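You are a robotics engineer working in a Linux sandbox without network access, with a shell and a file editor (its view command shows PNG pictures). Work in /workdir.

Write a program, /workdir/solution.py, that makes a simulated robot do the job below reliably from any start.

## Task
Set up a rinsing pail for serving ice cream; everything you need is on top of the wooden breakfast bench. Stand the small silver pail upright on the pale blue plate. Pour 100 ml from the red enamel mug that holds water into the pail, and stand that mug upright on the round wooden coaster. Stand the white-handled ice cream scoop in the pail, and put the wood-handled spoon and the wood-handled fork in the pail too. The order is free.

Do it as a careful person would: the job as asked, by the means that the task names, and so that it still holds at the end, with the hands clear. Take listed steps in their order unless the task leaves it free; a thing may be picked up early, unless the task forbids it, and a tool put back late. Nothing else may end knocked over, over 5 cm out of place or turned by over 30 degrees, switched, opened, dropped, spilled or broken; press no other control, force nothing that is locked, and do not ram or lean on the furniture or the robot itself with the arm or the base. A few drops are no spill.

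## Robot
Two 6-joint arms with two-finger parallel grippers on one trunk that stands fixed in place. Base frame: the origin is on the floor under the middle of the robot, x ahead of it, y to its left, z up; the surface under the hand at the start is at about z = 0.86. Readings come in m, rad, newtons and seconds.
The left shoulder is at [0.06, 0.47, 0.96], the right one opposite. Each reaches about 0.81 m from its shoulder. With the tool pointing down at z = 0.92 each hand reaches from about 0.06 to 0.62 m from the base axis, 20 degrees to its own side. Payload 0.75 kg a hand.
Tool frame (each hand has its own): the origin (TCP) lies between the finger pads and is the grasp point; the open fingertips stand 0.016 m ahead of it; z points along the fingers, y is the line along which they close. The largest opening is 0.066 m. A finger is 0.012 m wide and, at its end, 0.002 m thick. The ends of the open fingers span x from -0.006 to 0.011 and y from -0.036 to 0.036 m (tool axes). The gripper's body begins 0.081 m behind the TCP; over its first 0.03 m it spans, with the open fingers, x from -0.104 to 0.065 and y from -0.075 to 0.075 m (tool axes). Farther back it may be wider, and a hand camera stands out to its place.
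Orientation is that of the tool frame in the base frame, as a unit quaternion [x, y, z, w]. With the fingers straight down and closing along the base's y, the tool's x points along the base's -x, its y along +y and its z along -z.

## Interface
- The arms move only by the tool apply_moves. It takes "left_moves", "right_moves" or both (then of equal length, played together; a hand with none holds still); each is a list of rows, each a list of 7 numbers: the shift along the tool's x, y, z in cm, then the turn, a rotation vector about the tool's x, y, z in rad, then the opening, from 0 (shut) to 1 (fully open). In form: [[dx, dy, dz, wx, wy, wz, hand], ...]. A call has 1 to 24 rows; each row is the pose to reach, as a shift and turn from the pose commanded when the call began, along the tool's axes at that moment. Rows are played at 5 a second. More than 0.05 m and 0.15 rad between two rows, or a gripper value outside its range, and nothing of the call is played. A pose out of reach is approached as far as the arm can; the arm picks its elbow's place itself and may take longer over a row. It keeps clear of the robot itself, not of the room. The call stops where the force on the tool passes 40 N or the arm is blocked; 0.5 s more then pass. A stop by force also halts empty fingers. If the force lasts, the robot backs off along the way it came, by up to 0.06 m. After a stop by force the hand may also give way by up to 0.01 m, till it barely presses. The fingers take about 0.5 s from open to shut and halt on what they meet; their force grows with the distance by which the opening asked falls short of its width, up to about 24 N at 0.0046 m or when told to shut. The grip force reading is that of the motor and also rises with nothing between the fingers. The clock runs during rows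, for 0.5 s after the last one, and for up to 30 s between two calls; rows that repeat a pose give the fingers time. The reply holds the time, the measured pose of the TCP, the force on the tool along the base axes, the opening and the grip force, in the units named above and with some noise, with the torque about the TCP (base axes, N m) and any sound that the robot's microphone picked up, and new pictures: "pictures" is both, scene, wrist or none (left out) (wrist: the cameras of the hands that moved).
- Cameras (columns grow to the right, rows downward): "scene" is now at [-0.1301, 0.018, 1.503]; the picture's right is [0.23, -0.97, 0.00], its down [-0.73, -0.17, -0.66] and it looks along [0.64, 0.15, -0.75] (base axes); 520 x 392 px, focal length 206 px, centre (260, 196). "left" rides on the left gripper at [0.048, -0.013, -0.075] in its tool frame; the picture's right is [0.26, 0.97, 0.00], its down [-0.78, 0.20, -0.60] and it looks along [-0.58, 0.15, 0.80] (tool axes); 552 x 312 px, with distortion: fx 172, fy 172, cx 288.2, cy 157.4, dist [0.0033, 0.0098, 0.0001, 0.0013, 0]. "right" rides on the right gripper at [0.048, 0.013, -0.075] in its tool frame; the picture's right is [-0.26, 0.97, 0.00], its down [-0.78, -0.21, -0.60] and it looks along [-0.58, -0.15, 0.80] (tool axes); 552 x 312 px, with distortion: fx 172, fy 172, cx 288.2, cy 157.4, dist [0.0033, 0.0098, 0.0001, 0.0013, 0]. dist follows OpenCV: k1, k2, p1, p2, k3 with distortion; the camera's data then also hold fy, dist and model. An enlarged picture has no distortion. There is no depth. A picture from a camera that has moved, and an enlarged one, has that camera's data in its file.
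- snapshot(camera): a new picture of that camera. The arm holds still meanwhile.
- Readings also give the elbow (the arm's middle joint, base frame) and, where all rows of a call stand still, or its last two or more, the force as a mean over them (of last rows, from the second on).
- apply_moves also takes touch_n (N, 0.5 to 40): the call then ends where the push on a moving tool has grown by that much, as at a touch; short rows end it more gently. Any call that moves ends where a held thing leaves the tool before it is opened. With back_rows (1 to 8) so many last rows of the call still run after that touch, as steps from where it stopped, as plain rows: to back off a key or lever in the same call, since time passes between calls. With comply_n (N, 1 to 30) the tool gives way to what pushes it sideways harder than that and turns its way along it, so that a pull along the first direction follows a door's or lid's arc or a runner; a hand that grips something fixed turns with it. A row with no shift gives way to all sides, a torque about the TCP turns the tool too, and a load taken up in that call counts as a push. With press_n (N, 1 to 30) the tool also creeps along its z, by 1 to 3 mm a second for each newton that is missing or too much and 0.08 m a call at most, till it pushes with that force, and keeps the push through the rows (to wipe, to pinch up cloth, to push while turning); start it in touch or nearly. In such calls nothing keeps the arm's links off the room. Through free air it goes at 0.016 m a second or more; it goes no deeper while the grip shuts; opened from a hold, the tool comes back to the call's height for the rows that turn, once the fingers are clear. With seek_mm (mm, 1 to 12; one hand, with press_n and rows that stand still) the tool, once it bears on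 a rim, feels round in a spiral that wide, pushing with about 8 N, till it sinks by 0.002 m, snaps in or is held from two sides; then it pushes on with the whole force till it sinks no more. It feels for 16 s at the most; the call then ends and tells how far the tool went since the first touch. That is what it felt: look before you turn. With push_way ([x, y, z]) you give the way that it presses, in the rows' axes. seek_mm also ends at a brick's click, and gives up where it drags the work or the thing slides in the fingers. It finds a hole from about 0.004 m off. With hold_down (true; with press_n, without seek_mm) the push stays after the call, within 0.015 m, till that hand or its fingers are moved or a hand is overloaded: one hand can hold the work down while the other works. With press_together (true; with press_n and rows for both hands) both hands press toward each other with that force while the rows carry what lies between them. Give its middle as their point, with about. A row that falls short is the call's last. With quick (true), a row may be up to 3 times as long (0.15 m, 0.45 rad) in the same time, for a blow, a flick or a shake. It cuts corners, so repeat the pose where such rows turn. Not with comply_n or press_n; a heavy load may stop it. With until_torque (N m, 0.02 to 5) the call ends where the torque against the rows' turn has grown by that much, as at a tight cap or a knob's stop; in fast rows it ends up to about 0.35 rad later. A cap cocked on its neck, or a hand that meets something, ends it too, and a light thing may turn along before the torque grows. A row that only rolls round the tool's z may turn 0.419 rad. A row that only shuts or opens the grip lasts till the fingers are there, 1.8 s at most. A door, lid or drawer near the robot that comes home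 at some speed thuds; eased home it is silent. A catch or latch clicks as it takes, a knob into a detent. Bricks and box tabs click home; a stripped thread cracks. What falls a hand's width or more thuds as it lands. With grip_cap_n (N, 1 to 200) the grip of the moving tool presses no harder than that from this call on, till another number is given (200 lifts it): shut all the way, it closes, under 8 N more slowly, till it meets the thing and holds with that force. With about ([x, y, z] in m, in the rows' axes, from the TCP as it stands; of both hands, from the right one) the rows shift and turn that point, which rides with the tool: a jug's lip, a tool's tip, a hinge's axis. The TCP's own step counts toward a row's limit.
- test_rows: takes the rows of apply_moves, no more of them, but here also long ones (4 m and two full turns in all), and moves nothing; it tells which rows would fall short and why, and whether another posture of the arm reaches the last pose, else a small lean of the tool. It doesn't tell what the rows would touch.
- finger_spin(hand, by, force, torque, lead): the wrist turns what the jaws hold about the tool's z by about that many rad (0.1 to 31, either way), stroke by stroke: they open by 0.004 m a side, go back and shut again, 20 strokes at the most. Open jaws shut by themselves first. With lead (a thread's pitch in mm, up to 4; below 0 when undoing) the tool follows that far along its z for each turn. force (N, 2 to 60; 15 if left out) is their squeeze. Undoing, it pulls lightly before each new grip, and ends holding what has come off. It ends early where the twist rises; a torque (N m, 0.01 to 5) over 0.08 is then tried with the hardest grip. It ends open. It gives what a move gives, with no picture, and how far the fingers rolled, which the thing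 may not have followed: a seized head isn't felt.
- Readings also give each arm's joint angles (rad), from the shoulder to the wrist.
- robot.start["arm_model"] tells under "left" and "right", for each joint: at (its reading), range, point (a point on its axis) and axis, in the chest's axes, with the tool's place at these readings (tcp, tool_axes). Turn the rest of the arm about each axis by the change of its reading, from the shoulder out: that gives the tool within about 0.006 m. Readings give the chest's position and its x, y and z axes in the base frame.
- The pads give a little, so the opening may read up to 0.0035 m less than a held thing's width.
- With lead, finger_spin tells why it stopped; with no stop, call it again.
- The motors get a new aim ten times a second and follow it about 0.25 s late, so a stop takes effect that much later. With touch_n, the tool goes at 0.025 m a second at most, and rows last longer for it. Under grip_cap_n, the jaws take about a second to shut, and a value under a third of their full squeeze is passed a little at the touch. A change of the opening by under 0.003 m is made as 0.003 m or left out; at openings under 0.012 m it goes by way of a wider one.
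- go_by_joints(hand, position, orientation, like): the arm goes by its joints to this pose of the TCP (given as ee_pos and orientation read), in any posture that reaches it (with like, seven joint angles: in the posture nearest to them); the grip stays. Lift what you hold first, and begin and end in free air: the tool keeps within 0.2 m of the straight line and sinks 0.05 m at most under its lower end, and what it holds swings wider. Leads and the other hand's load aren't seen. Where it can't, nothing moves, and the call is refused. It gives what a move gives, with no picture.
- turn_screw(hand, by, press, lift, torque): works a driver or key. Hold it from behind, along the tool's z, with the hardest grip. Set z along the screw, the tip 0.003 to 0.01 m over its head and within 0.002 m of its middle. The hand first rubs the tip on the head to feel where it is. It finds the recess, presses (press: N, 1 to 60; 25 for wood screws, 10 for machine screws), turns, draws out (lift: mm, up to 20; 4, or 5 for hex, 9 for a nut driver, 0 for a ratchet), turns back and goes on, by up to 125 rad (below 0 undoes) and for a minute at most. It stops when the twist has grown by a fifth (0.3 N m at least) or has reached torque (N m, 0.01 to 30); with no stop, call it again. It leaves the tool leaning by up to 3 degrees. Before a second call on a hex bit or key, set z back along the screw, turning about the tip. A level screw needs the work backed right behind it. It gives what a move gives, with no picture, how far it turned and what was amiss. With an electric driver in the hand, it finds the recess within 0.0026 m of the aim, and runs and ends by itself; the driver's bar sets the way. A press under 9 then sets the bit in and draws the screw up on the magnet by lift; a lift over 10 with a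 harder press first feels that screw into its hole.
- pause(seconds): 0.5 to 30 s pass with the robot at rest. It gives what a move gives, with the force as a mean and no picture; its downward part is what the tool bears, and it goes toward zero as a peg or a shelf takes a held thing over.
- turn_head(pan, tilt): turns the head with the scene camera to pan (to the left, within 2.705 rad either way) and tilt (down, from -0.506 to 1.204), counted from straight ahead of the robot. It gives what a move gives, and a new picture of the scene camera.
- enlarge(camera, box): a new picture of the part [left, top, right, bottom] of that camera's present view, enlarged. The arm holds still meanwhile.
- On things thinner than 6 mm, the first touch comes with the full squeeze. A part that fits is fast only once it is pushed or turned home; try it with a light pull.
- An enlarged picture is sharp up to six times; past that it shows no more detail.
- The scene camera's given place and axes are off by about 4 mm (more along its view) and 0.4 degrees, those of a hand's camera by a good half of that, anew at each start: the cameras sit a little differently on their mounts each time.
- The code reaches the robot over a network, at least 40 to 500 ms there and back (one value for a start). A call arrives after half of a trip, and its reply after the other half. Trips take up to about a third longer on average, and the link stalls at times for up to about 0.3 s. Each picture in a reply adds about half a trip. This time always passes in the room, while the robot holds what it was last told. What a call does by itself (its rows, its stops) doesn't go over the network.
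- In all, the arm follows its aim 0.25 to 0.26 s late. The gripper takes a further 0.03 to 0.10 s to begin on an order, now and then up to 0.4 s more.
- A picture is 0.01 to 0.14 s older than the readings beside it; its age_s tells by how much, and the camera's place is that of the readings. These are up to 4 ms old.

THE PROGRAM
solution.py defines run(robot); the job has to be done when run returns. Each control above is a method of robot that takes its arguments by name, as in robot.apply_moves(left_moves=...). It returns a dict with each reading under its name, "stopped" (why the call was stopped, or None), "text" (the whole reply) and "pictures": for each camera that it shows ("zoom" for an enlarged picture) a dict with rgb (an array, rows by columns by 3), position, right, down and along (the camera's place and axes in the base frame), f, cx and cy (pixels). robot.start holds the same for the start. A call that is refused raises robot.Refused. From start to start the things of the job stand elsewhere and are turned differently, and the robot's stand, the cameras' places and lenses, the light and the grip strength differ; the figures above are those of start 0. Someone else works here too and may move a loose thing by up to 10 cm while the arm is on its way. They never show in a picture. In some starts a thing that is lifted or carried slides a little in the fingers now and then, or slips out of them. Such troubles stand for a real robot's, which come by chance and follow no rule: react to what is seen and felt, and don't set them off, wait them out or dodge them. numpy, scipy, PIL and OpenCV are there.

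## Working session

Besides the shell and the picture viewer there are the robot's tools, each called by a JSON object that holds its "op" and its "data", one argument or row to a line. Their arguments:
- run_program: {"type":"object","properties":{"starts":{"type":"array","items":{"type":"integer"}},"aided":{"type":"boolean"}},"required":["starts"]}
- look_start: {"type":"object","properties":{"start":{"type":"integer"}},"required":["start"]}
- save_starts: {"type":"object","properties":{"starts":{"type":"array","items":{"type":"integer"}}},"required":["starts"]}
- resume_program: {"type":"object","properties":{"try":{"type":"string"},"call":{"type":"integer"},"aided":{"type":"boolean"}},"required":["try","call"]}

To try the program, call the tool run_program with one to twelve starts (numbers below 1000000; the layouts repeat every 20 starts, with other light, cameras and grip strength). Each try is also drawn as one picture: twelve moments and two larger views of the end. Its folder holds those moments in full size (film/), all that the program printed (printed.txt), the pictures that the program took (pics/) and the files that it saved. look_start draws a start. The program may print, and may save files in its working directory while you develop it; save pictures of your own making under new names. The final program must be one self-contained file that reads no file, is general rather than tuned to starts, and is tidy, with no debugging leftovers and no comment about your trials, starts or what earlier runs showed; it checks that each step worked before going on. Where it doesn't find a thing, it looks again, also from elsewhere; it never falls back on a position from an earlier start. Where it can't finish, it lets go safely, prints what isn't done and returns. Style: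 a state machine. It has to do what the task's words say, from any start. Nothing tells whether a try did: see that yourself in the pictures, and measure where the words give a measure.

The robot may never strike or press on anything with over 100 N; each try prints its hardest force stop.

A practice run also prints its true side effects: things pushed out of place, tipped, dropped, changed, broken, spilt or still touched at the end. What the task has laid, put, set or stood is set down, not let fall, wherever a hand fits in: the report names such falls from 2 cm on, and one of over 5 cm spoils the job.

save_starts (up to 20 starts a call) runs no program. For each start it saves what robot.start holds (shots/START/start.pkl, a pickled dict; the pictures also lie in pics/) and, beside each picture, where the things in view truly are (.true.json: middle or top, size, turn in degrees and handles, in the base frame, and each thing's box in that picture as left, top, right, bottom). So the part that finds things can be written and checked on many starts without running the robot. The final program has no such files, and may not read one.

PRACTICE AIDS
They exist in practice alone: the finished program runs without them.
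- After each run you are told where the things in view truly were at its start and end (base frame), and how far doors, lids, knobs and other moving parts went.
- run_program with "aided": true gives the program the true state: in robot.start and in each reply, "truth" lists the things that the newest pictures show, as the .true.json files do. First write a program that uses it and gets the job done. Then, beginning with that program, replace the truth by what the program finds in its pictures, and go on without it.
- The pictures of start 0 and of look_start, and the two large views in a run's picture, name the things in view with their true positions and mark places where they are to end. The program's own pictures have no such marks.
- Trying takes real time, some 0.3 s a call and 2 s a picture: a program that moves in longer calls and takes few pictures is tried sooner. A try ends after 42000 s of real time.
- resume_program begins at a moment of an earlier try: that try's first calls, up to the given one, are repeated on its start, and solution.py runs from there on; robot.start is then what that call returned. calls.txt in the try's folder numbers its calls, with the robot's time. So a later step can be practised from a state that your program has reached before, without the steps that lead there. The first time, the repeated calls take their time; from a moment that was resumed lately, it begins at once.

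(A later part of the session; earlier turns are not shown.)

```bash
cd /workdir && cat src/f_things.py src/e_find.py
```

```text
# ---------------------------------------------------------------- the things of the job

class Thing:
    """Something to be found; cloud holds points on it, in its own frame.

    score(view, poses, slack) tells how well poses match a picture, and enough is the least score that counts.
    A thing to be taken has grips(), its thickness between the fingers (wall) and their gap beforehand (opening).
    """

    name, enough, pose, nearness = "", 0.0, None, 1.0
    hollow = round_handle = inside = fallen = lost = False

    @property
    def points(self):
        return self.pose.map(self.cloud)

    def any_grips(self):
        """Its grips, and those that serve only to shift it."""
        return self.grips()

    def hiding(self, view):
        """The view without what this hides. A flat thing counts as nearer than it is, so that it hides its like."""
        return view.behind(view.pose.p + self.nearness * (self.points - view.pose.p), self.nearness * 0.004)

    def refine(self, view, pose):
        """The best match near a pose on the bench: its score and pose."""
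        steps = np.array([0.001, 0.001, 0, 0, 0, 0.012])

        def score(guesses, slack):
            return self.score(view, nudge(pose, guesses * steps), slack) - 2e-4 * (guesses ** 2).sum(1)

        best, guess = search(score, np.zeros((1, 6)), steps > 0)
        return best, nudge(pose, guess * steps)


class Round(Thing):
    """Its pose has the origin in the middle of its foot."""

    radius = foot_radius = height = 0.0

    def __init__(self):
        levels = np.linspace(0, self.height, int(self.height / 0.006) + 2)
        self.cloud = np.concatenate([ring(self.radius_at(z), int(1000 * self.radius), z) for z in levels])

    @property
    def middle(self):
        return self.pose.map(UP * self.height / 2)

    @property
    def top(self):
        return self.pose.map(UP * self.height)

    def radius_at(self, z):
        return self.foot_radius + (self.radius - self.foot_radius) * z / self.height

    def rim(self, view, poses):
        rim = poses.map(ring(self.radius, 60, self.height))
        return rim, outward(view, rim)

    def outline(self, view, poses):
        """Points down one side of the wall as it is seen, round the foot, and up the other side."""
        eye, run = poses.inverse().map([view.pose.p]), np.linspace(-1.85, 1.85, 36)
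        spread = np.arccos(np.minimum(self.radius_at(eye[..., 2]) / apart(eye, 0), 0.9))
        z = self.height * np.maximum(np.abs(run) - 1, 0)[:, None]
        outline = poses.map(self.radius_at(z) * heading(bearing(eye) + spread * np.clip(run, -1, 1)) + z * UP)
        return outline, outward(view, outline)

    def match(self, view, area, ground):
        """The best match of the thing standing in an area at the height ground(point): its score and pose."""
        tops = ring_candidates(view, BENCH_Z + self.height + 0.005 * self.hollow, self.radius, area)
        if self.hollow:
            tops = view.at_height(view.project(tops), ground(tops)[:, None] + self.height)
        poses = Pose(tops - self.height * UP)
        likely = np.argsort(-self.score(view, poses, 0.003))[:3]
        return max((self.refine(view, poses[i]) for i in likely), key=first)

    def rim_grips(self, sides, pitches, depth, radius):
        """Tool poses, in the thing's frame, that pinch its wall from above on these sides."""
        side, pitch, flip = combinations(sides, pitches, (0, math.pi)).T
        slope = (self.radius - self.foot_radius) / self.height
        rim = Pose(R=rot_z(side)) @ Pose([radius, 0, self.height], rot_y(math.pi + slope) @ rot_z(flip + math.pi / 2))
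        return rim @ Pose(0.4 * depth * UP, rot_y(pitch)) @ Pose(np.outer(0.6 * depth / np.cos(pitch) - FINGERTIP, UP))


class Plate(Round):
    name, radius, foot_radius, height, enough = "plate", 0.1, 0.1, 0.013, 0.6
    nearness = 0.5

    def score(self, view, poses, slack):
        rim, out = self.rim(view, poses)
        inside, outside = (view.at(view.colours.grey, rim + side * out) for side in (-0.005, 0.01))
        return seen_mean(view.sees(rim), edge(view, rim, slack * out) * inside * (1 - 0.7 * outside))


class Coaster(Round):
    name, radius, foot_radius, height, enough = "coaster", 0.042, 0.046, 0.009, 0.28

    def score(self, view, poses, slack):
        """A pale wooden face within dark bark."""
        light, (rim, out) = view.colours.light, self.rim(view, poses)
        bark, beside = view.at(light, rim + slack * out), view.at(light, rim + 0.009 * out - 0.004 * UP)
        fit = ramp(bark / view.at(light, rim - slack * out), 0.9, 0.35) * ramp(bark / beside, 1.0, 0.7)
        return seen_mean(view.sees(rim), fit * view.at(view.colours.wood, rim - 0.004 * out))


class Pail(Round):
    name, radius, foot_radius, height, enough = "pail", 0.0675, 0.054, 0.1, 0.5
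    hollow, floor, opening, wall = True, 0.004, 0.036, 0.0035

    def score(self, view, poses, slack):
        """The rim round a grey inside, and from the side also the outline."""
        rim, outline = (seen_mean(view.sees(curve), edge(view, curve, slack * out))
                        for curve, out in (self.rim(view, poses), self.outline(view, poses)))
        inside = poses.map(np.concatenate([ring(part * self.radius, 30, self.height) for part in (0.5, 0.8)]))
        grey = seen_mean(view.sees(inside), view.at(view.colours.grey, inside))
        share = 0.3 * (apart(view.pose.p, poses.p[0]) > 3 * self.radius)
        return rim ** (1 - share) * outline ** share * ramp(grey, 0, 0.5)

    def grips(self):
        return self.rim_grips(all_round(16), np.linspace(-0.75, 0.75, 7), 0.028, 0.0635)


class Mug(Round):
    """Its x axis points to the handle."""

    name, radius, foot_radius, height, enough = "mug", 0.036, 0.036, 0.075, 0.5
    hollow, bore, floor, opening, wall = True, 0.034, 0.005, 0.03, 0.0035
    EXTRA_TILT = 0.052  # water clings to the lip, and the wrist trails its aim
    HANDLE = np.array([[0.036 + 0.034 * math.sin(a), 0, 0.04 + 0.021 * math.cos(a)] for a in np.linspace(0.2, 2.9, 16)])

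    def __init__(self):
        super().__init__()
        self.body, self.cloud = self.cloud, np.r_[self.cloud, self.HANDLE + (0.005, 0, 0)]

    def score(self, view, poses, slack):
        """The metal bead along the rim, and red enamel below it."""
        red, (bead, out) = view.colours.red, self.rim(view, poses)
        sides = [(bead + 0.0019 * side * out, (slack - 0.0006) * side * out) for side in (-1, 1)]
        fit = sum(edge(view, at, step) * (1 - view.at(red, at - step)) for at, step in sides) / 2
        wall = poses.map(ring(self.bore, 30, self.height - 0.013))
        return seen_mean(view.sees(bead), fit) * ramp(seen_mean(view.sees(wall), view.at(red, wall)), 0.1, 0.45)

    def match(self, view, area, ground):
        score, pose = super().match(view, area, ground)
        turned = pose @ Pose(R=rot_z(all_round(72)))
        handles, body = turned.map(self.HANDLE), pose.map(self.body)
        beside = view.behind((body + view.pose.p) / 2, 0.002).sees(handles)
        return score, turned[((view.at(view.colours.red, handles) - 0.5) * beside).sum(1).argmax()]

    def volume(self, depth):
        return 1e6 * math.pi * self.bore ** 2 * depth

    def water(self, view, pose):
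        """The millilitres in the mug, from the water line on its far wall, or None if that is not seen."""
        levels = np.arange(0.006, self.height - 0.009, 0.0002)
        eye = pose.inverse().map(view.pose.p)
        foot = self.bore * heading(bearing(-eye) + np.linspace(-0.9, 0.9, 41))
        lines = foot + np.multiply.outer(levels[:, None] - foot @ pose.R[2] / pose.R[2, 2], UP)
        at_rim = lines + (eye - lines) * (self.height - lines[..., 2:]) / (eye[2] - lines[..., 2:])
        shown = (view.sees(pose.map(lines)) & (apart(at_rim, 0) < self.bore - 0.003))[:-8]
        redness = view.at(view.colours.shade, pose.map(lines)) @ (1.0, -0.5, -0.5)
        step = (np.clip(redness[8:] - redness[:-8], -0.6, 0.6) * shown).sum(1) / (shown.sum(1) + 4)
        if step.max() < 0.1:
            return None
        near = np.clip(step - 0.6 * step.max(), 0, None) * (np.abs(np.arange(len(step)) - step.argmax()) < 10)
        return self.volume(np.average(levels[4:-4], weights=near) - self.floor)

    def tilt_keeping(self, millilitres):
        """The tilt at which just that much stays in the mug."""
        tilts, across = np.linspace(0.05, 1.55, 200), np.linspace(-1, 1, 201)
        depth = np.maximum(self.height - self.floor - np.outer(np.tan(tilts), self.bore * (1 + across)), 0)
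        kept = self.volume(np.average(depth, axis=1, weights=np.sqrt(1 - across ** 2)))
        return np.interp(-millilitres, -kept, tilts) + self.EXTRA_TILT

    def grips(self):
        return self.rim_grips(np.radians([-90, -60, 60, 90]), [0], 0.022, 0.0343)


class Utensil(Thing):
    """A long thing. Its pose has the origin at the handle's end and x toward the working end."""

    nearness = 0.7
    AIRS = (0.012, 0.06, 0.15)  # how far over the pail's rim the handle may point when it is let go

    def __init__(self, name, sections, parts, wooden, holds, enough):
        self.name, self.wooden, self.holds, self.enough = name, wooden, holds, enough
        self.round_handle, self.airs = not wooden, self.AIRS if wooden else self.AIRS[:1]
        self.sections = np.array(sections) / 1000
        self.length, self.height = self.sections[-1, 0], 2 * self.section(0.07)[1]
        self.wall = 2 * self.section(holds[0])[0]
        self.opening = self.wall + 0.024
        self.along = np.arange(0.003, self.length - 0.002, 0.004)
        self.wide, self.thick = self.section(self.along)
        self.spine = np.outer(self.along, [1, 0, 0])
        self.part = np.searchsorted(parts, self.along)
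        self.ends = np.outer([0, self.length] + [parts[0]] * wooden, [1, 0, 0])
        self.cloud = np.concatenate([np.c_[self.along, y * self.wide, z * self.thick] for y, z, _ in ring(1, 8)])

    @property
    def middle(self):
        return self.pose.map([self.length / 2, 0, 0])

    @property
    def inside(self):
        """Whether it leans in the pail."""
        return self.pose is not None and self.pose.R[2, 0] < -0.3

    def section(self, along):
        """Half the width and half the thickness, that far from the handle's end."""
        return [np.interp(along, self.sections[:, 0], column / 2) for column in self.sections[:, 1:].T]

    def score(self, view, poses, slack, margin=1.2):
        """Outline and colour of handle, neck and working end; the worst of these parts counts most."""
        c, (x, y, z) = view.colours, poses.R.transpose(2, 0, 1)[:, :, None]
        spine, ends = poses.map(self.spine), poses.map(self.ends)
        across = unit(np.cross(x, spine - view.pose.p))
        half = across * np.hypot(self.wide * (across * y).sum(-1), self.thick * (across * z).sum(-1))[..., None]

        def colour(points):
            return np.where(self.wooden & (self.part == 0), view.at(c.brown, points), view.at(c.pale, points))

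        left, right = (edge(view, spine + side * half, slack * across)
                       * (0.4 + 0.6 * colour(spine + side * (half - slack * across))) for side in (-1, 1))
        fit = np.sqrt(left * right) * (0.3 + 0.7 * np.maximum(colour(spine - 0.3 * half), colour(spine + 0.3 * half)))
        seen = view.sees(spine - margin * half) & view.sees(spine + margin * half)
        mean, weights = seen_mean(seen, fit), seen * (self.part == np.arange(3)[:, None, None])
        worst = (((fit * weights).sum(2) + mean) / (weights.sum(2) + 1)).min(0)
        ending = np.where(view.sees(ends), edge(view, ends, slack * x), 0.6).mean(1)
        return (0.6 * mean + 0.4 * worst) * (0.8 + 0.2 * ending)

    def in_sight(self, view, poses):
        """For handle, neck and working end, from 0 to 1, whether enough of it is in sight to judge by."""
        seen = view.sees(poses.map(self.spine))
        return ramp(np.array([seen[:, self.part == part].mean(1) for part in range(3)]), 0.1, 0.55)

    def resting(self, level, ground):
        """Level poses at height 0, raised onto the ground and tipped so that the thing's middle lies lowest."""
        slopes, middle = np.linspace(-0.15, 0.15, 11), np.array([self.length / 2, 0, 0])
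        heights = (ground(level.map(self.spine))[..., None, :] + np.outer(slopes, self.along - middle[0])).max(-1)
        lift = np.multiply.outer(heights.min(-1) + self.height / 2, UP)
        return level @ Pose(middle + lift, rot_y(slopes[heights.argmin(-1)])) @ Pose(-middle)

    def match(self, view, area, ground):
        """The best match of the thing lying in an area, with all its parts in sight: its score and pose."""
        c, grid, z = view.colours, Grid(*area, 0.003), BENCH_Z + self.height / 2
        pale = view.at(c.pale, grid.points(z))
        ridge = (blur(pale, 1) - blur(pale, 6)) * (pale > 0.5) * view.sees(grid.points(z))
        necks = grid.place(*np.nonzero(ridge >= min(0.2, ridge.max())), z)[::2]
        neck = self.along[self.part == 1].mean()
        rough = sum(view.at(c.brown if self.wooden and not part else c.pale, necks[:, None] + ring(along - neck, 120))
                    for along, part in zip(self.along[2::4], self.part[2::4]))
        i, j = np.unravel_index(np.argsort(-rough, axis=None)[:3000], rough.shape)

        def lying(guess):
            return self.resting(Pose(guess * LEVEL, rot_z(guess[..., 2])) @ Pose([-neck, 0, 0]), ground)

        def score(guesses, slack):
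            poses = lying(guesses)
            return self.score(view, poses, slack) * self.in_sight(view, poses).min(0)

        best, guess = search(score, np.c_[necks[i, :2], all_round(120)[j]], (0.001, 0.001, 0.012))
        return best, lying(guess)

    def swivelled(self, view, tool, hold):
        """Its pose if it has clearly swivelled down between the fingers, else None."""
        pivot = Pose(hold.inverse().map(0.4 * FINGERTIP * UP) * (1, 0, 0))
        steps = np.array([0.001, 0.001, 0.001, 0, math.copysign(0.03, (tool @ hold).R[2, 2]), 0.01])

        def held(guesses):
            return nudge(tool @ hold @ pivot, guesses * steps) @ pivot.inverse()

        def score(guesses, slack):
            return self.score(view, held(guesses), slack) - guesses ** 2 @ (1e-3, 1e-3, 1e-3, 0, 5e-5, 1e-3)

        best, guess = search(score, np.outer(range(-3, 34), [0, 0, 0, 0, 1, 0]), steps != 0)
        return held(guess) if guess[4] > 7 and best > score(np.zeros((1, 6)), 0.003)[0] + 0.1 else None

    def hold_firmer(self):
        """From now on it is taken nearer its middle, and so may have to enter the pail more steeply."""
        self.holds, self.airs = (0.064, 0.07), self.AIRS

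    def handle_grips(self, holds, leans):
        """Tool poses, in the thing's frame, that pinch the handle with the fingertips just over the bench."""
        hold, lean, pitch, flip = combinations(holds, leans, np.linspace(-0.75, 0.75, 7), (0, math.pi)).T
        tips = np.c_[hold, 0 * hold, -0.4 * self.height + 0.006 * np.abs(np.sin(pitch)) + 0.01 * np.abs(lean)]
        return Pose(tips, rot_x(lean) @ rot_y(math.pi + pitch) @ rot_z(flip)).backed(FINGERTIP)

    def grips(self):
        return self.handle_grips(self.holds, [0])

    def any_grips(self):
        return self.handle_grips((self.holds[0], 0.07), (-0.25, 0, 0.25))

    def leaning(self, pail, side, skew, out, up, air, roll=0.0):
        """Poses in the pail: the handle over a side of the rim, the tip that far out and skew rad from opposite.

        up raises the tip off the floor, and air the handle off the rim.
        """
        tips = np.multiply.outer(pail.floor + up, UP) - np.expand_dims(out, -1) * heading(side + skew)
        over = np.multiply.outer(pail.height + 0.7 * self.height + air, UP)
        down = unit(tips - pail.radius * heading(side) - over)
        turn = rot_z(bearing(down)) @ rot_y(-np.arcsin(down[..., 2])) @ rot_x(roll)
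        return Pose(pail.pose.p + tips, turn) @ Pose([-self.length, 0, 0])

    def match_inside(self, view, pail):
        """The best match of the thing in the pail, leaning about the way it last did: its score and pose."""
        lean = bearing(-self.pose.R[:, 0])

        def score(guesses, slack):
            poses = self.leaning(pail, *guesses.T)
            broadside = np.linalg.norm(np.cross(poses.R[..., 0], unit(pail.top - view.pose.p)), axis=-1)
            doubt = (guesses - (lean, 0, 0.047, 0, 0)) ** 2 @ (0.05, 0.01, 400, 100, 10)
            clear = ramp(broadside, 0, 0.6) * self.in_sight(view, poses)[0]
            return self.score(view, poses, slack, margin=0) * clear - doubt

        sides, skews = lean + np.linspace(-1.2, 1.2, 49), np.linspace(-1.4, 1.4, 15)
        guesses = combinations(sides, skews, [0.047], (0, 0.02), (0, 0.04))
        best, guess = search(score, guesses, (0.015, 0.04, 0.001, 0.002, 0.003))
        return best, self.leaning(pail, *guess)


def make_utensils():
    """Their shapes, as sections in mm: distance from the handle's end, width and thickness."""
    handle = [(0, 14, 8), (79, 14, 8), (81, 9, 2)]
    scoop = [(0, 12, 12), (7, 21, 21), (30, 24, 24), (70, 25, 25), (115, 14, 14), (143, 15, 15),
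             (148, 32, 20), (157, 44, 28), (166, 48, 30), (175, 44, 28), (184, 32, 20), (190, 8, 6)]
    bowl = [(128, 9, 2), (132, 24, 4), (139, 36, 6), (148, 41, 8), (158, 36, 6), (165, 24, 4), (169, 6, 2)]
    tines = [(129, 9, 2), (131, 23, 2), (190, 23, 2)]
    return [Utensil("scoop", scoop, (0.08, 0.142), wooden=False, holds=(0.035, 0.05), enough=0.38),
            Utensil("fork", handle + tines, (0.08, 0.13), wooden=True, holds=(0.022, 0.04), enough=0.44),
            Utensil("spoon", handle + bowl, (0.08, 0.128), wooden=True, holds=(0.018, 0.03), enough=0.44)]


# ---------------------------------------------------------------- matching shapes to pictures

def ramp(value, zero, one):
    return np.clip((value - zero) / (one - zero), 0, 1).astype(np.float32)


class Colours:
    """How much each pixel of a picture looks like each material, judged against the bench's wood."""

    def __init__(self, rgb):
        red, green, blue = np.moveaxis(blur(rgb, 0.6) + 4, -1, 0)
        wood = (red > 70) & (red > 1.25 * blue) & (green > 1.1 * blue) & (green > 0.6 * red) & (red < 2.8 * blue)
        if wood.sum() < 200:
            wood = red > 0
        coolness = np.log(blue / red)
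        coolness = 1 - coolness / min(-0.3, np.median(coolness[wood]))
        hue = np.log(green / blue) / np.maximum(np.log(red / blue), 0.1)
        tinge = hue - np.median(hue[wood])
        self.shade = np.log(blur(rgb, 0.6) + 15)
        self.light = light = green / np.median(green[wood])
        self.grey = ramp(coolness, 0.35, 0.7) * ramp(light, 0.06, 0.1)
        self.pale = self.grey * ramp(light, 0.35, 0.7)
        self.red = ramp(green / red, 0.58, 0.45) * ramp((green - blue) / red, 0.3, 0.2)
        self.brown = ramp(light, 1.2, 0.8) * ramp(coolness, 0.8, 0.5) * ramp(hue, 0.2, 0.3) * ramp(tinge, 0.0, -0.07)
        self.wood = ramp(np.abs(coolness + 0.2), 0.95, 0.8) * ramp(light, 0.15, 0.25) * ramp(np.abs(tinge), 0.25, 0.15)


def ring_candidates(view, z, radius, area, count=10, step=0.002):
    """Middles of the level circles at height z along which the picture's edges run best."""
    grid = Grid(area[0] - radius, area[1] + radius, area[2] - radius, area[3] + radius, step)
    rgb, valid = grid.plan(view, z)
    shade = np.log(blur(rgb, 0.6) + 15)
    slope = cv2.Sobel(shade, -1, 0, 1) / 8 + 1j * cv2.Sobel(shade, -1, 1, 0) / 8
    edges = valid * (slope ** 2).sum(-1) / ((np.abs(slope) ** 2).sum(-1) + 0.1 ** 2)
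    n = int(radius / step) + 4
    offset = np.arange(-n, n + 1)[:, None] + 1j * np.arange(-n, n + 1) + 1e-9
    band = np.exp(-0.5 * (np.abs(offset) - radius / step) ** 2)
    kernel = band / band.sum() * (offset / np.abs(offset)) ** 2
    score = sum(cv2.filter2D(part(edges).astype(np.float32), -1, part(kernel), borderType=cv2.BORDER_CONSTANT)
                for part in (np.real, np.imag))
    score[:int(radius / step)] = -1
    rows, columns = np.nonzero(score == cv2.dilate(score, disc(6)))
    best = np.argsort(-score[rows, columns])[:count]
    return grid.place(rows[best], columns[best], z)


def search(score, guesses, steps):
    """Narrows in on the parameters with the best score(parameters, slack). Gives that score and them."""
    random = np.random.default_rng(0)
    for width in (3, 2.5, 2, 1.5, 1, 0.7, 0.5, 0.3, 0.2, 0):
        scores = score(guesses, 0.0014 + 0.0005 * width)
        order = np.argsort(-scores)[:12]
        best = guesses[order]
        guesses = np.r_[best, np.resize(best, (240, len(steps))) + width * random.normal(0, steps, (240, len(steps)))]
    return scores[order[0]], best[0]


def edge(view, points, across):
    """How clearly, from 0 to 1, the colour differs on the two sides of points."""
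    step = view.at(view.colours.shade, points + across) - view.at(view.colours.shade, points - across)
    step = np.linalg.norm(step - 0.6 * step.mean(-1, keepdims=True), axis=-1)
    return step / np.hypot(step, 0.15)


def outward(view, curves):
    """The directions in which curves that run anticlockwise are crossed in the picture."""
    return unit(np.cross(curves - view.pose.p, np.gradient(curves, axis=1)))


def seen_mean(seen, values):
    """The mean of values over the points that are seen; it counts for less where these are few."""
    return (values * seen).sum(1) / np.maximum(seen.sum(1), 0.5 * seen.shape[1])


def around(point, reach):
    return point[0] - reach, point[0] + reach, point[1] - reach, point[1] + reach
```

```bash
cd /workdir && cat src/a_head.py src/b_view.py; cat exp/loose.py exp/blind.py exp/common.py exp/aid.py exp/final_run.py dev/mk.sh
```

```text
"""Sets up a rinsing pail: pail on the plate, 100 ml into it, mug on the coaster, utensils into the pail.

Job, at the end of this file, is the state machine. Lengths are in m and angles in rad, in the robot's base frame.
"""

import collections
import copy
import functools
import itertools
import math

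import cv2
import numpy as np
from scipy.optimize import least_squares
from scipy.spatial import cKDTree
from scipy.spatial.transform import Rotation

BENCH_Z = 0.86
WANTED_ML, TOLERANCE_ML, GAUGE_ERROR_ML = 100.0, 10.0, 6.0
FINGERTIP = 0.016
UP = np.array([0.0, 0.0, 1.0])
LEVEL = np.array([1.0, 1.0, 0.0])


# ---------------------------------------------------------------- geometry

def unit(v):
    return v / np.linalg.norm(v, axis=-1, keepdims=True)


def rot(vector):
    return Rotation.from_rotvec(vector).as_matrix()


def rotvec(matrix):
    return Rotation.from_matrix(matrix).as_rotvec()


def rot_x(angle):
    return rot(np.multiply.outer(angle, [1.0, 0.0, 0.0]))


def rot_y(angle):
    return rot(np.multiply.outer(angle, [0.0, 1.0, 0.0]))


def rot_z(angle):
    return rot(np.multiply.outer(angle, UP))


def heading(angle):
    return np.stack([np.cos(angle), np.sin(angle), np.zeros_like(angle)], -1)


def bearing(v):
    return np.arctan2(v[..., 1], v[..., 0])


def apart(a, b):
    """The level distance between two points."""
    return np.linalg.norm((a - b) * LEVEL, axis=-1)


def all_round(count):
    return np.linspace(0, 2 * math.pi, count, endpoint=False)


def ring(radius, count=48, z=0.0):
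    return radius * heading(all_round(count)) + z * UP


def combinations(*choices):
    return np.array(list(itertools.product(*choices)))


def first(pair):
    return pair[0]


class Pose:
    """A rigid transform, or a batch of them: position p and rotation matrix R."""

    def __init__(self, p=(0.0, 0.0, 0.0), R=np.eye(3)):
        p, R = np.asarray(p, float), np.asarray(R, float)
        self.p, self.R = p + 0 * R[..., 0], R + 0 * p[..., None]

    def __matmul__(self, other):
        return Pose(self.p + (self.R @ other.p[..., None])[..., 0], self.R @ other.R)

    def __getitem__(self, index):
        return Pose(self.p[index], self.R[index])

    def inverse(self):
        return Pose(R=self.R.swapaxes(-1, -2)) @ Pose(-self.p)

    def map(self, points):
        return np.asarray(points) @ self.R.swapaxes(-1, -2) + (self.p[:, None] if self.p.ndim > 1 else self.p)

    def shifted(self, by):
        return Pose(self.p + by, self.R)

    def backed(self, distance):
        return self @ Pose(-distance * UP)

    def turned(self, R, about):
        return Pose(about, R) @ self.shifted(-about)

    def toward(self, other, share):
        turn = rotvec(self.R.T @ other.R)
        return Pose(self.p + np.multiply.outer(share, other.p - self.p), self.R @ rot(np.multiply.outer(share, turn)))

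    def gap(self, other):
        """The distance and the angle to another pose."""
        turn = rotvec(self.R.swapaxes(-1, -2) @ other.R)
        return np.linalg.norm([other.p - self.p, turn], axis=-1).T


class Chain:
    """Closed-form kinematics of one six-joint arm, for one posture or a batch."""

    UPPER, FORE, HAND, CRANK = 0.3058, 0.300, 0.200, 0.196
    LOW = np.array([-3.054, -1.815, 0.035, -3.054, -1.833, -3.054])
    HIGH = np.array([3.054, 1.222, 3.107, 3.054, 2.199, 3.054])
    EASY_ELBOW = 1.1  # in a straighter arm, the joints' friction reads as a great force

    def __init__(self, side, mount_error=np.zeros(6)):
        s = -1.0 if side == "left" else 1.0
        self.shoulder = np.array([0.06, -0.47 * s, 0.96]) + mount_error[:3]
        self.mount = rot(mount_error[3:])
        self.mirror = np.array([s, 1, 1, s, 1, s])

    def forward(self, joints):
        q = (joints * self.mirror).T
        waist = self.mount @ rot_z(q[0])
        upper, fore = waist @ rot_y(q[1] + self.CRANK), waist @ rot_y(q[1] + q[2])
        R = fore @ rot_z(q[3]) @ rot_y(q[4]) @ rot_z(q[5])
        return Pose(self.shoulder + (self.UPPER * upper + self.FORE * fore + self.HAND * R)[..., 2], R)

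    def inverse(self, pose):
        """The joints for a pose; a pose that is too far gives the stretched arm."""
        w = (pose.backed(self.HAND).p - self.shoulder) @ self.mount
        cosine = ((w ** 2).sum(-1) - self.UPPER ** 2 - self.FORE ** 2) / (2 * self.UPPER * self.FORE)
        bend = np.arccos(np.clip(cosine, -1, 1))
        upper = np.arccos(unit(w)[..., 2]) - np.arctan2(self.FORE * np.sin(bend), self.UPPER + self.FORE * np.cos(bend))
        M = (self.mount @ rot_z(bearing(w)) @ rot_y(upper + bend)).swapaxes(-1, -2) @ pose.R
        q = [bearing(w), upper - self.CRANK, bend + self.CRANK, bearing(M[..., 2]),
             np.arccos(np.clip(M[..., 2, 2], -1, 1)), np.arctan2(M[..., 2, 1], -M[..., 2, 0])]
        return np.array(q).T * self.mirror

    def room(self, joints):
        """How far, in rad, a posture is from joint ends, stretched arm, straight wrist and hand on forearm."""
        q = joints.T
        return np.min([np.minimum(joints - self.LOW, self.HIGH - joints).min(-1) - 0.03, q[2] - self.CRANK - 0.15,
                       q[4] - 0.15, np.maximum(1.65 - q[4], 2.4 - np.abs(q[5]))], 0)


class Setback(Exception):
    """A step did not go as planned."""


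# ---------------------------------------------------------------- pictures

class View:
    """One picture with its camera model, and for each pixel how far nothing known blocks the sight."""

    FAR = 9.0

    def __init__(self, picture):
        self.rgb = np.ascontiguousarray(picture["rgb"], np.uint8)
        u, _, vt = np.linalg.svd(np.array([picture["right"], picture["down"], picture["along"]], float).T)
        self.pose = self.given = Pose(picture["position"], u @ vt)
        self.f = float(picture["f"])
        self.centre = np.array([picture["cx"], picture["cy"]], float) - 0.5
        self.size = np.array(self.rgb.shape[1::-1])
        self.sight = np.full(self.rgb.shape[:2], self.FAR, np.float32)
        if picture.get("dist") is not None:
            K = np.array([[self.f, 0, self.centre[0]], [0, self.f, self.centre[1]], [0, 0, 1]])
            self.rgb, sight = (cv2.undistort(image, K, np.array(picture["dist"])) for image in (self.rgb, self.sight))
            self.sight = cv2.erode(sight, disc(3))

    def colours(self):
        return Colours(self.rgb)

    def project(self, points):
        c = (np.asarray(points) - self.pose.p) @ self.pose.R
        return self.centre + self.f * c[..., :2] / np.maximum(c[..., 2:], 1e-4)

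    def rays(self, pixels):
        xy = (np.asarray(pixels, float) - self.centre) / self.f
        return np.concatenate([xy, np.ones(xy.shape[:-1] + (1,))], -1) @ self.pose.R.T

    def at_height(self, pixels, z):
        d = self.rays(pixels)
        return self.pose.p + d * (z - self.pose.p[2]) / d[..., 2:]

    def sample(self, image, pixels, mode=cv2.INTER_LINEAR):
        uv = np.clip(pixels, -1e4, 1e4).astype(np.float32).reshape(len(pixels), -1, 2)
        values = cv2.remap(image, uv, None, mode, borderMode=cv2.BORDER_REPLICATE)
        return values.reshape(pixels.shape[:-1] + image.shape[2:])

    def at(self, image, points):
        """The values of an image of this view at points in space."""
        return self.sample(image, self.project(points))

    def sees(self, points):
        pixels = self.project(points)
        free = self.sample(self.sight, pixels, cv2.INTER_NEAREST) > (points - self.pose.p) @ self.pose.R[:, 2]
        return free & np.all((pixels >= 1) & (pixels <= self.size - 2), -1)

    def behind(self, cloud, radius):
        """The same view, with the sight blocked by balls of that radius."""
        view = copy.copy(self)
        view.colours, blocked = self.colours, np.full_like(self.sight, self.FAR)
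        depths, pixels = (cloud - self.pose.p) @ self.pose.R[:, 2], np.rint(self.project(cloud)).astype(int)
        for i in np.argsort(-depths)[:np.sum(depths > 0.025)]:
            cv2.circle(blocked, pixels[i].tolist(), round(self.f * radius / depths[i]), depths[i], -1)
        view.sight = np.minimum(self.sight, blocked)
        return view


def stitch(views):
    """Joins enlarged pictures taken from one camera pose; the middle of each counts most."""
    whole = copy.copy(views[0])
    corners = np.concatenate([whole.f / view.f * ([(0, 0), view.size] - view.centre) for view in views])
    whole.centre, whole.size = -corners.min(0), np.ptp(corners, axis=0).astype(int)
    offsets = np.stack(np.meshgrid(*map(np.arange, whole.size)), -1) - whole.centre
    total, weights = 0.0, 1e-6
    for view in views:
        pixels = view.centre + offsets * view.f / whole.f
        weight = np.maximum(np.minimum(pixels, view.size - 1 - pixels).min(-1, keepdims=True), 0)
        total, weights = total + weight * view.sample(view.rgb, pixels), weights + weight
    whole.rgb = np.rint(total / weights).astype(np.uint8)
    whole.sight = np.float32(whole.FAR) * (weights[..., 0] > 2)
    return whole


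class Grid:
    """A level raster over the bench; rows run along x and columns along y."""

    def __init__(self, x0, x1, y0, y1, step):
        self.origin, self.step = np.array([x0, y0]), step
        self.shape = (int(round((x1 - x0) / step)), int(round((y1 - y0) / step)))

    def place(self, row, column, z):
        row, column = np.broadcast_arrays(row, column)
        return np.stack([self.origin[0] + row * self.step, self.origin[1] + column * self.step,
                         np.full(row.shape, z)], -1)

    def points(self, z):
        return self.place(np.arange(self.shape[0])[:, None], np.arange(self.shape[1])[None], z)

    def plan(self, view, z):
        """The picture as seen from straight above at height z, and where it is valid."""
        return view.at(view.rgb, self.points(z)), view.sees(self.points(z))


def blur(image, sigma):
    return cv2.GaussianBlur(image.astype(np.float32), (0, 0), sigma)


def disc(radius):
    return cv2.getStructuringElement(cv2.MORPH_ELLIPSE, (2 * radius + 1,) * 2)
# practice: provoke a swivel by a first hold near the handle's end; in some starts skip the check after the lift
SKIP=(239.3,213.0)
_init=Job.__init__; _sw=Job.swivelled; _locate=World.locate; _blind=[]
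def _i(self,robot):
    _init(self,robot); f=round(robot.start['pictures']['scene']['f'],1)
    self.skip=f in SKIP; _blind[:]={253.0:['pail'],270.4:['spoon']}.get(f,[]); print('skip',self.skip,'blind',_blind)
    s=self.world.utensils[0]; grips=s.grips
    def g():
        G=grips()
        return G if s.holds[0]>.06 else G[(G.R[:,0,0]>.99)&(G.p[:,0]<.04)]
    if f!=253.0: s.grips=g
def _s(self):
    out=_sw(self); self.robot.note('swivel',out and (out.p,out.R))
    if self.skip: self.skip=False; print('after lift',bool(out)); return None
    return out
def _l(self,thing,view,area=World.AREA):
    if thing.name in _blind and view.f>700 and not thing.pose: return False
    had=thing.pose; ok=_locate(self,thing,view,area)
    if view.f<400 and not had: print('search',thing.name,ok and thing.middle)
    return ok
Job.__init__=_i; Job.swivelled=_s; World.locate=_l
_locate=World.locate; _init=Job.__init__; _blind=[]
def _i(self,robot):
    _init(self,robot); f=robot.start['pictures']['scene']['f']
    _blind[:]={257.7:['coaster'],196.9:['plate','mug'],270.4:['scoop','spoon'],253.0:['pail']}.get(round(f,1),[]); print('blind',_blind)
def _l(self,thing,view,area=World.AREA):
    if thing.name in _blind and view.f>700 and not thing.pose: return False
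    had=thing.pose; ok=_locate(self,thing,view,area)
    if view.f<400 and not had: print('search',thing.name,ok,ok and thing.middle)
    return ok
Job.__init__=_i; World.locate=_l
import pickle, time, traceback
class Rec:
    def __init__(s, robot):
        s.r=robot; s.start=robot.start; s.Refused=robot.Refused; s.log=[('start',{},s.strip(robot.start))]; s.notes=[]
    def strip(s,r):
        d={k:v for k,v in r.items() if k!='pictures'}
        d['pictures']={c:{a:b for a,b in p.items() if a!='rgb'} for c,p in r.get('pictures',{}).items()}
        return d
    def __getattr__(s,n):
        f=getattr(s.r,n)
        def g(**k):
            try: r=f(**k)
            except s.Refused as e:
                s.log.append((n,k,{'refused':str(e),'pictures':{}})); raise
            s.log.append((n,k,s.strip(r))); return r
        return g
    def note(s,*a): s.notes.append((len(s.log)-1,)+a)
def run(robot):
    np.set_printoptions(precision=4,suppress=True,linewidth=200)
    rec=Rec(robot)
    try: main(rec)
    except Exception: print(traceback.format_exc())
    finally: pickle.dump((rec.log,rec.notes),open('log.pkl','wb'))
def main(robot):
    job=Job(robot)
    def hook(name):
        f=getattr(job,name)
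        def g(*a,**k):
            e=job.errand
            robot.note('state',name,dict(errors=job.eyes.errors.copy(),poses={t.name:(t.pose.p,t.pose.R) for t in job.world.things if t.pose},thing=e and e.thing.name,arm=e and e.arm and e.arm.side,hold=e and e.hold and (e.hold.p,e.hold.R),kind=type(e).__name__,cost=e and e.cost,filling=job.filling,missing=[t.name for t in job.missing]))
            out=f(*a,**k)
            if name in('gauge','has_moved'): robot.note('result',name,out)
            return out
        g.__name__=name
        setattr(job,name,g)
    for n,f in list(vars(Job).items()):
        if callable(f) and n not in('run','__init__','open_steps','pour_is_due'): hook(n)
    try: job.run()
    finally: robot.note('errors',job.eyes.errors.copy())


def run(robot):
    Job(robot).run()
#!/bin/bash
# usage: mk.sh files...  -> solution.py
cd /workdir; cat "$@" > solution.py; python3 -m py_compile solution.py
```

```bash
cd /workdir && cat src/c_arm.py src/d_eyes.py
```

```text
# ---------------------------------------------------------------- moving

HAND_BOXES = [((-0.035, -0.075, -0.11), (0.035, 0.075, -0.081)), ((-0.035, -0.04, -0.23), (0.035, 0.04, -0.12)),
              ((-0.104, -0.025, -0.15), (-0.045, 0.025, -0.095)), ((0.04, -0.035, -0.13), (0.07, 0.035, -0.068))]
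HAND_CORNERS = np.concatenate([combinations(*zip(*box)) for box in HAND_BOXES])


def hand_cloud(gap, fineness=1):
    """Points on fingers, rail, body and camera mounts, in the tool's frame."""
    back, x, y, side = combinations(np.linspace(0, 0.096, 13 * fineness), np.linspace(-1, 1, 2 * fineness + 1),
                                    np.linspace(0, 1, fineness + 1), (-1, 1)).T
    parts = [np.c_[x * (0.006 + np.minimum(0.014, (0.2 + 0.1 * x) * back)),
                   side * (gap / 2 + y * np.minimum(0.032, 0.002 + 0.55 * back)), FINGERTIP - back]]
    for low, high in HAND_BOXES:
        box = combinations(*(np.linspace(a, b, fineness * round((b - a) / 0.018) + 1) for a, b in zip(low, high)))
        parts.append(box[((box == low) | (box == high)).any(1)])
    return np.concatenate(parts)


class Arm:
    """Moves one arm in true coordinates, making up for its joints' offsets and friction."""

    PARK = np.array([-1.35, -0.17, 1.28, 0.0, 2.03, 0.0])
    MAX_GAP, EMPTY_GAP = 0.066, 0.0012

    def __init__(self, robot, side):
        self.robot, self.side = robot, side
        self.chain = self.nominal = Chain(side)
        self.offsets, self.lead, self.trim = np.zeros((3, 6))
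        self.loaded, self.least_gap = False, -1.0
        self.read(robot.start)
        self.command = self.nominal.forward(self.reading)
        self.opening = min(1.0, self.gap / self.MAX_GAP)

    @property
    def joints(self):
        return self.reading + self.offsets

    @property
    def pose(self):
        return self.chain.forward(self.joints)

    def read(self, reply):
        self.reading = np.delete(np.array(reply[self.side + "_joint angles"], float), 2)
        self.gap, self.elbow = reply[self.side + "_finger_gap"], reply[self.side + "_elbow"]

    def blocking(self, view):
        """The view with this arm blocking the sight."""
        links = np.linspace(self.elbow, [self.chain.shoulder, self.pose.backed(Chain.HAND).p], 12).reshape(-1, 3)
        return view.behind(self.pose.map(hand_cloud(self.gap, 3)), 0.0045).behind(links, 0.045)

    def wait(self, seconds):
        self.read(self.robot.pause(seconds=seconds))

    def solve(self, pose):
        joints = self.chain.inverse(pose)
        if self.chain.room(joints).min() < -0.02:
            raise Setback("a pose is out of the %s arm's reach" % self.side)
        return joints

    def jump(self, joints):
        """Lets the robot go to a posture by itself, which also fixes the commanded pose anew."""
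        target = self.nominal.forward(joints - self.offsets)
        reply = self.robot.go_by_joints(
            hand=self.side, position=target.p.tolist(), like=np.insert(joints, 2, 0.0).tolist(),
            orientation=Rotation.from_matrix(target.R).as_quat().tolist())
        self.read(reply)
        self.lead, self.trim = np.zeros((2, 6))
        self.command = self.nominal.forward(self.reading) if reply["stopped"] else target
        if reply["stopped"]:
            raise Setback(reply["stopped"])

    def play(self, poses):
        """Plays one call of commanded poses, and checks that it ran through and that the grip still holds."""
        steps = [self.command.inverse() @ pose for pose in poses]
        rows = [np.r_[100 * step.p, rotvec(step.R), self.opening].tolist() for step in steps]
        reply = self.robot.apply_moves(**{self.side + "_moves": rows})
        self.read(reply)
        if reply["stopped"] or "as far as the arm can" in reply["text"]:
            measured = self.nominal.forward(self.reading)
            way = [a.toward(b, t) for a, b in zip([self.command] + poses, poses) for t in np.linspace(0, 1, 9)]
            on_way = min(way, key=lambda pose: pose.gap(measured) @ (1.0, 0.1))
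            self.command = on_way if "on the row's line" in reply["text"] else measured
            raise Setback(reply["stopped"] or "the %s arm fell short" % self.side)
        self.command = poses[-1]
        if self.gap < self.least_gap:
            raise Setback("the %s hand is losing its hold" % self.side)

    def lead_limits(self, joints):
        """How far past its aim each joint has to be sent when it turns down, and when it turns up."""
        reach = Chain.UPPER * math.sin(joints[1] + Chain.CRANK) + Chain.FORE * math.sin(joints[1] + joints[2])
        sag = self.loaded * np.array([0, 0.01, 0.004, 0, 0, 0])
        return ([-0.004, -0.005 - 0.08 * reach, -0.017, -0.005, -0.004, -0.004] - sag,
                [0.003, -0.002, 0.0, 0.004, 0.007, 0.004] - sag / 2)

    def follow(self, curve, speed=0.15, turn=0.5):
        """Follows curve(t), true joints for t from 0 to 1, easing in and out."""
        times = np.linspace(0, 1, 61)
        poses = self.chain.forward(curve(times))
        rows = np.r_[0, np.cumsum(5 * (poses[:-1].gap(poses[1:]) / (speed, turn)).max(1) + 1e-6)]
        calls = math.ceil(rows[-1] / 21)
        count = math.ceil(rows[-1] / calls) + 2
        pace = np.minimum(np.minimum(np.arange(1, count + 1), np.arange(count, 0, -1)), 3)
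        for call in range(calls):
            path = curve(np.interp((call + np.r_[0, np.cumsum(pace)] / pace.sum()) / calls * rows[-1], rows, times))
            commands = []
            for joints, step in zip(path[1:], np.diff(path, axis=0)):
                self.lead = np.clip(self.lead + np.clip(12 * step, -0.02, 0.02), *self.lead_limits(joints))
                self.trim = self.trim * math.exp(-np.abs(step).max() / 0.2)
                commands.append(self.nominal.forward(joints - self.offsets + self.lead + self.trim))
            self.play(commands)

    def line(self, target, hold=Pose(), **options):
        """Goes to a pose so that the tool, or what it holds, moves straight."""
        start = self.pose @ hold
        self.follow(lambda t: self.solve(start.toward(target @ hold, t) @ hold.inverse()), **options)

    def swing(self, joints, arch=np.zeros(6)):
        self.follow(functools.partial(arched, self.joints, joints, arch))

    def settle(self, target, within=0.003):
        """Works off what the soft joints have left of the way to a pose in free air."""
        for attempt in range(3):
            if np.all(self.pose.gap(target) < (within, 8 * within)):
                return
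            self.trim = np.clip(self.trim + 0.4 * attempt * (self.solve(target) - self.joints), -0.03, 0.03)
            self.line(target)

    def land(self, target, beyond):
        """Sinks in small steps to a pose and past it, till something bears the tool; then stops pressing."""
        lag = 0.0
        for height in np.arange(self.pose.p[2] - target.p[2] - 0.003, -beyond, -0.003):
            self.line(target.shifted(height * UP), speed=0.03)
            lag = self.pose.p[2] - target.p[2] - height
            if lag > 0.005:
                break
        self.play([self.command.shifted((max(lag, 0) + 0.002) * UP)])

    def grip(self, gap, rows=2):
        self.opening = min(1.0, gap / self.MAX_GAP)
        self.play([self.command] * rows)


def arched(start, end, arch, t):
    """Postures on half an ellipse between two others; halfway, the joints are off the direct way by arch."""
    return start + np.outer(np.sin(math.pi * t / 2) ** 2, end - start) + np.outer(np.sin(math.pi * t), arch)


# ---------------------------------------------------------------- looking and calibrating

def wood_grain(rgb, valid):
    """The bench's grain with even contrast, and where there is wood to show it."""
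    red, green, blue = np.moveaxis(blur(rgb, 1.0), -1, 0)
    wood = valid & (red > 70) & (red > 1.15 * blue) & (green > blue) & (green > 0.5 * red)
    wood = cv2.erode(wood.astype(np.uint8), disc(3)).astype(np.float32)
    shade = np.log(rgb[..., 1:].mean(-1) + 10) * wood
    fine, coarse = (blur(shade, s) / (blur(wood, s) + 1e-4) for s in (1.0, 3.5))
    detail = (fine - coarse) * wood
    return (detail / np.sqrt(blur(detail ** 2, 6) + 0.004 ** 2)).astype(np.float32), wood


def match_patches(reference, grain, wood, reach, half=18):
    """Cells of one grain picture and the cells of the reference that look the same."""
    pairs, edge = [], half + reach
    for r in range(edge, grain.shape[0] - edge, 14):
        for c in range(edge, grain.shape[1] - edge, 14):
            patch = np.s_[r - half:r + half + 1, c - half:c + half + 1]
            if wood[patch].mean() < 0.75:
                continue
            s = cv2.matchTemplate(reference[r - edge:r + edge + 1, c - edge:c + edge + 1], grain[patch], cv2.TM_CCORR)
            i, j = np.unravel_index(s.argmax(), s.shape)
            if s[i, j] > 0.3 * grain[patch].size and 0 < i < 2 * reach and 0 < j < 2 * reach:
                pairs.append((r, c, r + i - reach + vertex(*s[i - 1:i + 2, j]),
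                              c + j - reach + vertex(*s[i, j - 1:j + 2])))
    return np.array(pairs).reshape(-1, 4).T


def vertex(before, peak, after):
    """Where the parabola through three evenly spaced values has its top."""
    return 0.5 * (after - before) / np.maximum(2 * peak - before - after, 1e-9)


def on_bench(camera, rays):
    d = rays @ camera.R.T
    return (camera.p + d * (BENCH_Z - camera.p[2]) / d[:, 2:])[:, :2]


def nudge(pose, error):
    return pose @ Pose(error[..., :3], rot(error[..., 3:]))


class Eyes:
    """Takes pictures, and calibrates cameras and joints by the wood grain that all cameras see."""

    HEAD = (0.2, 0.9)
    POSTURES = np.array([[-0.15, -0.05, 1.55, -0.45, 1.95, -1.25], [0.95, -0.8, 2.35, -0.9, 1.35, -1.0],
                         [1.0, 0.35, 1.15, -0.75, 1.95, -1.95], [0.7, 0.1, 1.6, 0.95, 0.9, 1.3],
                         [-0.15, -0.05, 1.5, 0.15, 2.0, 0.85]])
    SCENE_SPREAD = [0.004, 0.004, 0.01, 0.005, 0.005, 0.005]
    JOINT_SPREAD = [0.012, 0.005, 0.008, 0.035, 0.022, 0.045]
    HAND_SPREAD = [0.002, 0.002, 0.003, 0.003, 0.003, 0.003]
    MOUNT_SPREAD = [0.002, 0.002, 0.001, 0.005, 0.005, 0.001]
    SPREAD = np.array(SCENE_SPREAD + 2 * (JOINT_SPREAD + HAND_SPREAD + MOUNT_SPREAD))
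    PART = {"left": slice(6, 24), "right": slice(24, 42)}

    def __init__(self, robot, arms):
        self.robot, self.arms = robot, arms
        self.errors = np.zeros(len(self.SPREAD))
        self.ties, self.bench, self.frame = [], None, None
        self.random = np.random.default_rng(0)

    def scene_view(self, picture):
        view = View(picture)
        view.pose = nudge(view.given, self.errors[:6])
        return view

    def hand_camera(self, arm, reading, given, errors):
        offsets, camera, mount = errors[self.PART[arm.side]].reshape(3, 6)
        tool = Chain(arm.side, mount).forward(reading + offsets)
        return nudge(tool @ arm.nominal.forward(reading).inverse() @ given, camera)

    def enlarged(self, camera, frame, point, focal):
        half = frame.size / 2 * frame.f / focal
        middle = np.clip(frame.project(point), half, frame.size - half)
        return self.robot.enlarge(camera=camera, box=np.r_[middle - half, middle + half].tolist())["pictures"]["zoom"]

    def hand_view(self, arm, point=None, focal=None):
        """A picture of a hand's camera; enlarged to that focal length round a point if one is given."""
        arm.wait(0.5)
        view = View(self.robot.snapshot(camera=arm.side)["pictures"][arm.side])
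        view.pose = self.hand_camera(arm, arm.reading, view.given, self.errors)
        if focal:
            view = View(self.enlarged(arm.side, view, point, focal))
            view.pose = self.hand_camera(arm, arm.reading, view.given, self.errors)
        return view

    def turn_head(self, pan, tilt):
        self.frame = self.scene_view(self.robot.turn_head(pan=pan, tilt=tilt)["pictures"]["scene"])

    def close_up(self, point, focal):
        """A picture of the scene camera, enlarged to that focal length round a point."""
        return self.scene_view(self.enlarged("scene", self.frame, point, focal))

    def survey(self):
        """One wide, sharp picture of the bench as far as the arms reach."""
        return stitch([self.close_up([0.385, y, BENCH_Z], 760) for y in (0.6, 0.22, -0.1, -0.4)])

    def unblocked(self, view):
        """The view without what the arms hide."""
        return self.arms[0].blocking(self.arms[1].blocking(view))

    def lookouts(self, arm, point):
        """Tool poses from which the hand's camera looks down on a point past the fingers, and how aslant it looks."""
        start = self.robot.start
        tool = Pose(start[arm.side + "_ee_pos"], Rotation.from_quat(start[arm.side + "_orientation"]).as_matrix())
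        side, tilt, roll = combinations(all_round(12), (0.1, 0.3, 0.5, 0.7), all_round(12)).T
        camera = Pose(point, rot_z(side) @ rot_y(math.pi - tilt) @ rot_z(roll)) @ Pose(-0.3 * UP, rot_x(-0.38))
        return camera @ View(start["pictures"][arm.side]).pose.inverse() @ tool, tilt

    def tie_points(self, view, tcp):
        """Rays of a hand picture and the places on the surveyed bench that they show."""
        ahead = view.at_height(view.project(tcp), BENCH_Z) - tcp
        x, y = tcp[:2] + 0.7 * np.clip(ahead[:2], -0.1, 0.1)
        grid = Grid(x - 0.17, x + 0.17, y - 0.2, y + 0.2, 0.001)
        reference = wood_grain(*grid.plan(self.bench, BENCH_Z))[0]
        given, error, spread = view.pose, np.zeros(6), np.repeat([0.012, 0.06], 3)

        def moved(e):
            return given.turned(rot(e[3:]), tcp).shifted(e[:3])

        def miss(e):
            return (on_bench(moved(e), rays) - places[:, :2]) / (0.0006, 0.0012)

        for reach in (36, 8, 3):
            r, c, true_r, true_c = match_patches(reference, *wood_grain(*grid.plan(view, BENCH_Z)), reach)
            if len(r) < 25:
                return None
            rays = (grid.place(r, c, BENCH_Z) - view.pose.p) @ view.pose.R
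            places = grid.place(true_r, true_c, BENCH_Z)
            if not error.any():
                now = miss(error)
                slope = np.stack([(miss(1e-5 * e) - now) / 1e-5 for e in np.eye(6)], -1)
                guesses = []
                for trio in self.random.integers(len(r), size=(400, 3)):
                    J = slope[trio].reshape(-1, 6)
                    guesses.append(-np.linalg.solve(J.T @ J + np.diag(4 / spread ** 2), J.T @ now[trio].ravel()))
                error = max(guesses, key=lambda e: np.exp(-(miss(e) ** 2).sum(1) / 18).sum())
            error = least_squares(lambda e: np.r_[miss(e).ravel(), e / spread], error, loss="cauchy",
                                  f_scale=1.5, x_scale=spread).x
            view.pose = moved(error)
        good = np.flatnonzero(np.linalg.norm(miss(error), axis=1) < 2)
        if len(good) < max(35, 0.85 * len(rays)):
            return None
        good = self.random.permutation(good)[:40]
        return rays[good], places[good]

    def calibrate(self, arm):
        """Adds what a hand's camera sees now to the calibration. False if it saw too little wood."""
        view = self.hand_view(arm)
        points = self.tie_points(view, arm.pose.p)
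        if points is None:
            return False
        scene, (rays, places) = self.bench, points
        self.ties.append((arm, arm.reading, view.given, rays, scene.given, scene.pose.inverse().map(places)))

        def misses(errors):
            parts = [on_bench(self.hand_camera(a, reading, hand, errors), hand_rays)
                     - on_bench(nudge(head, errors[:6]), head_rays)
                     for a, reading, hand, hand_rays, head, head_rays in self.ties]
            return np.r_[np.concatenate(parts).ravel() / 0.0012, errors / self.SPREAD]

        self.errors = least_squares(misses, self.errors, x_scale=self.SPREAD, loss="soft_l1", f_scale=3, max_nfev=12).x
        for each in self.arms:
            each.offsets, _, mount = self.errors[self.PART[each.side]].reshape(3, 6)
            each.chain = Chain(each.side, mount)
        scene.pose = nudge(scene.given, self.errors[:6])
        return True
```

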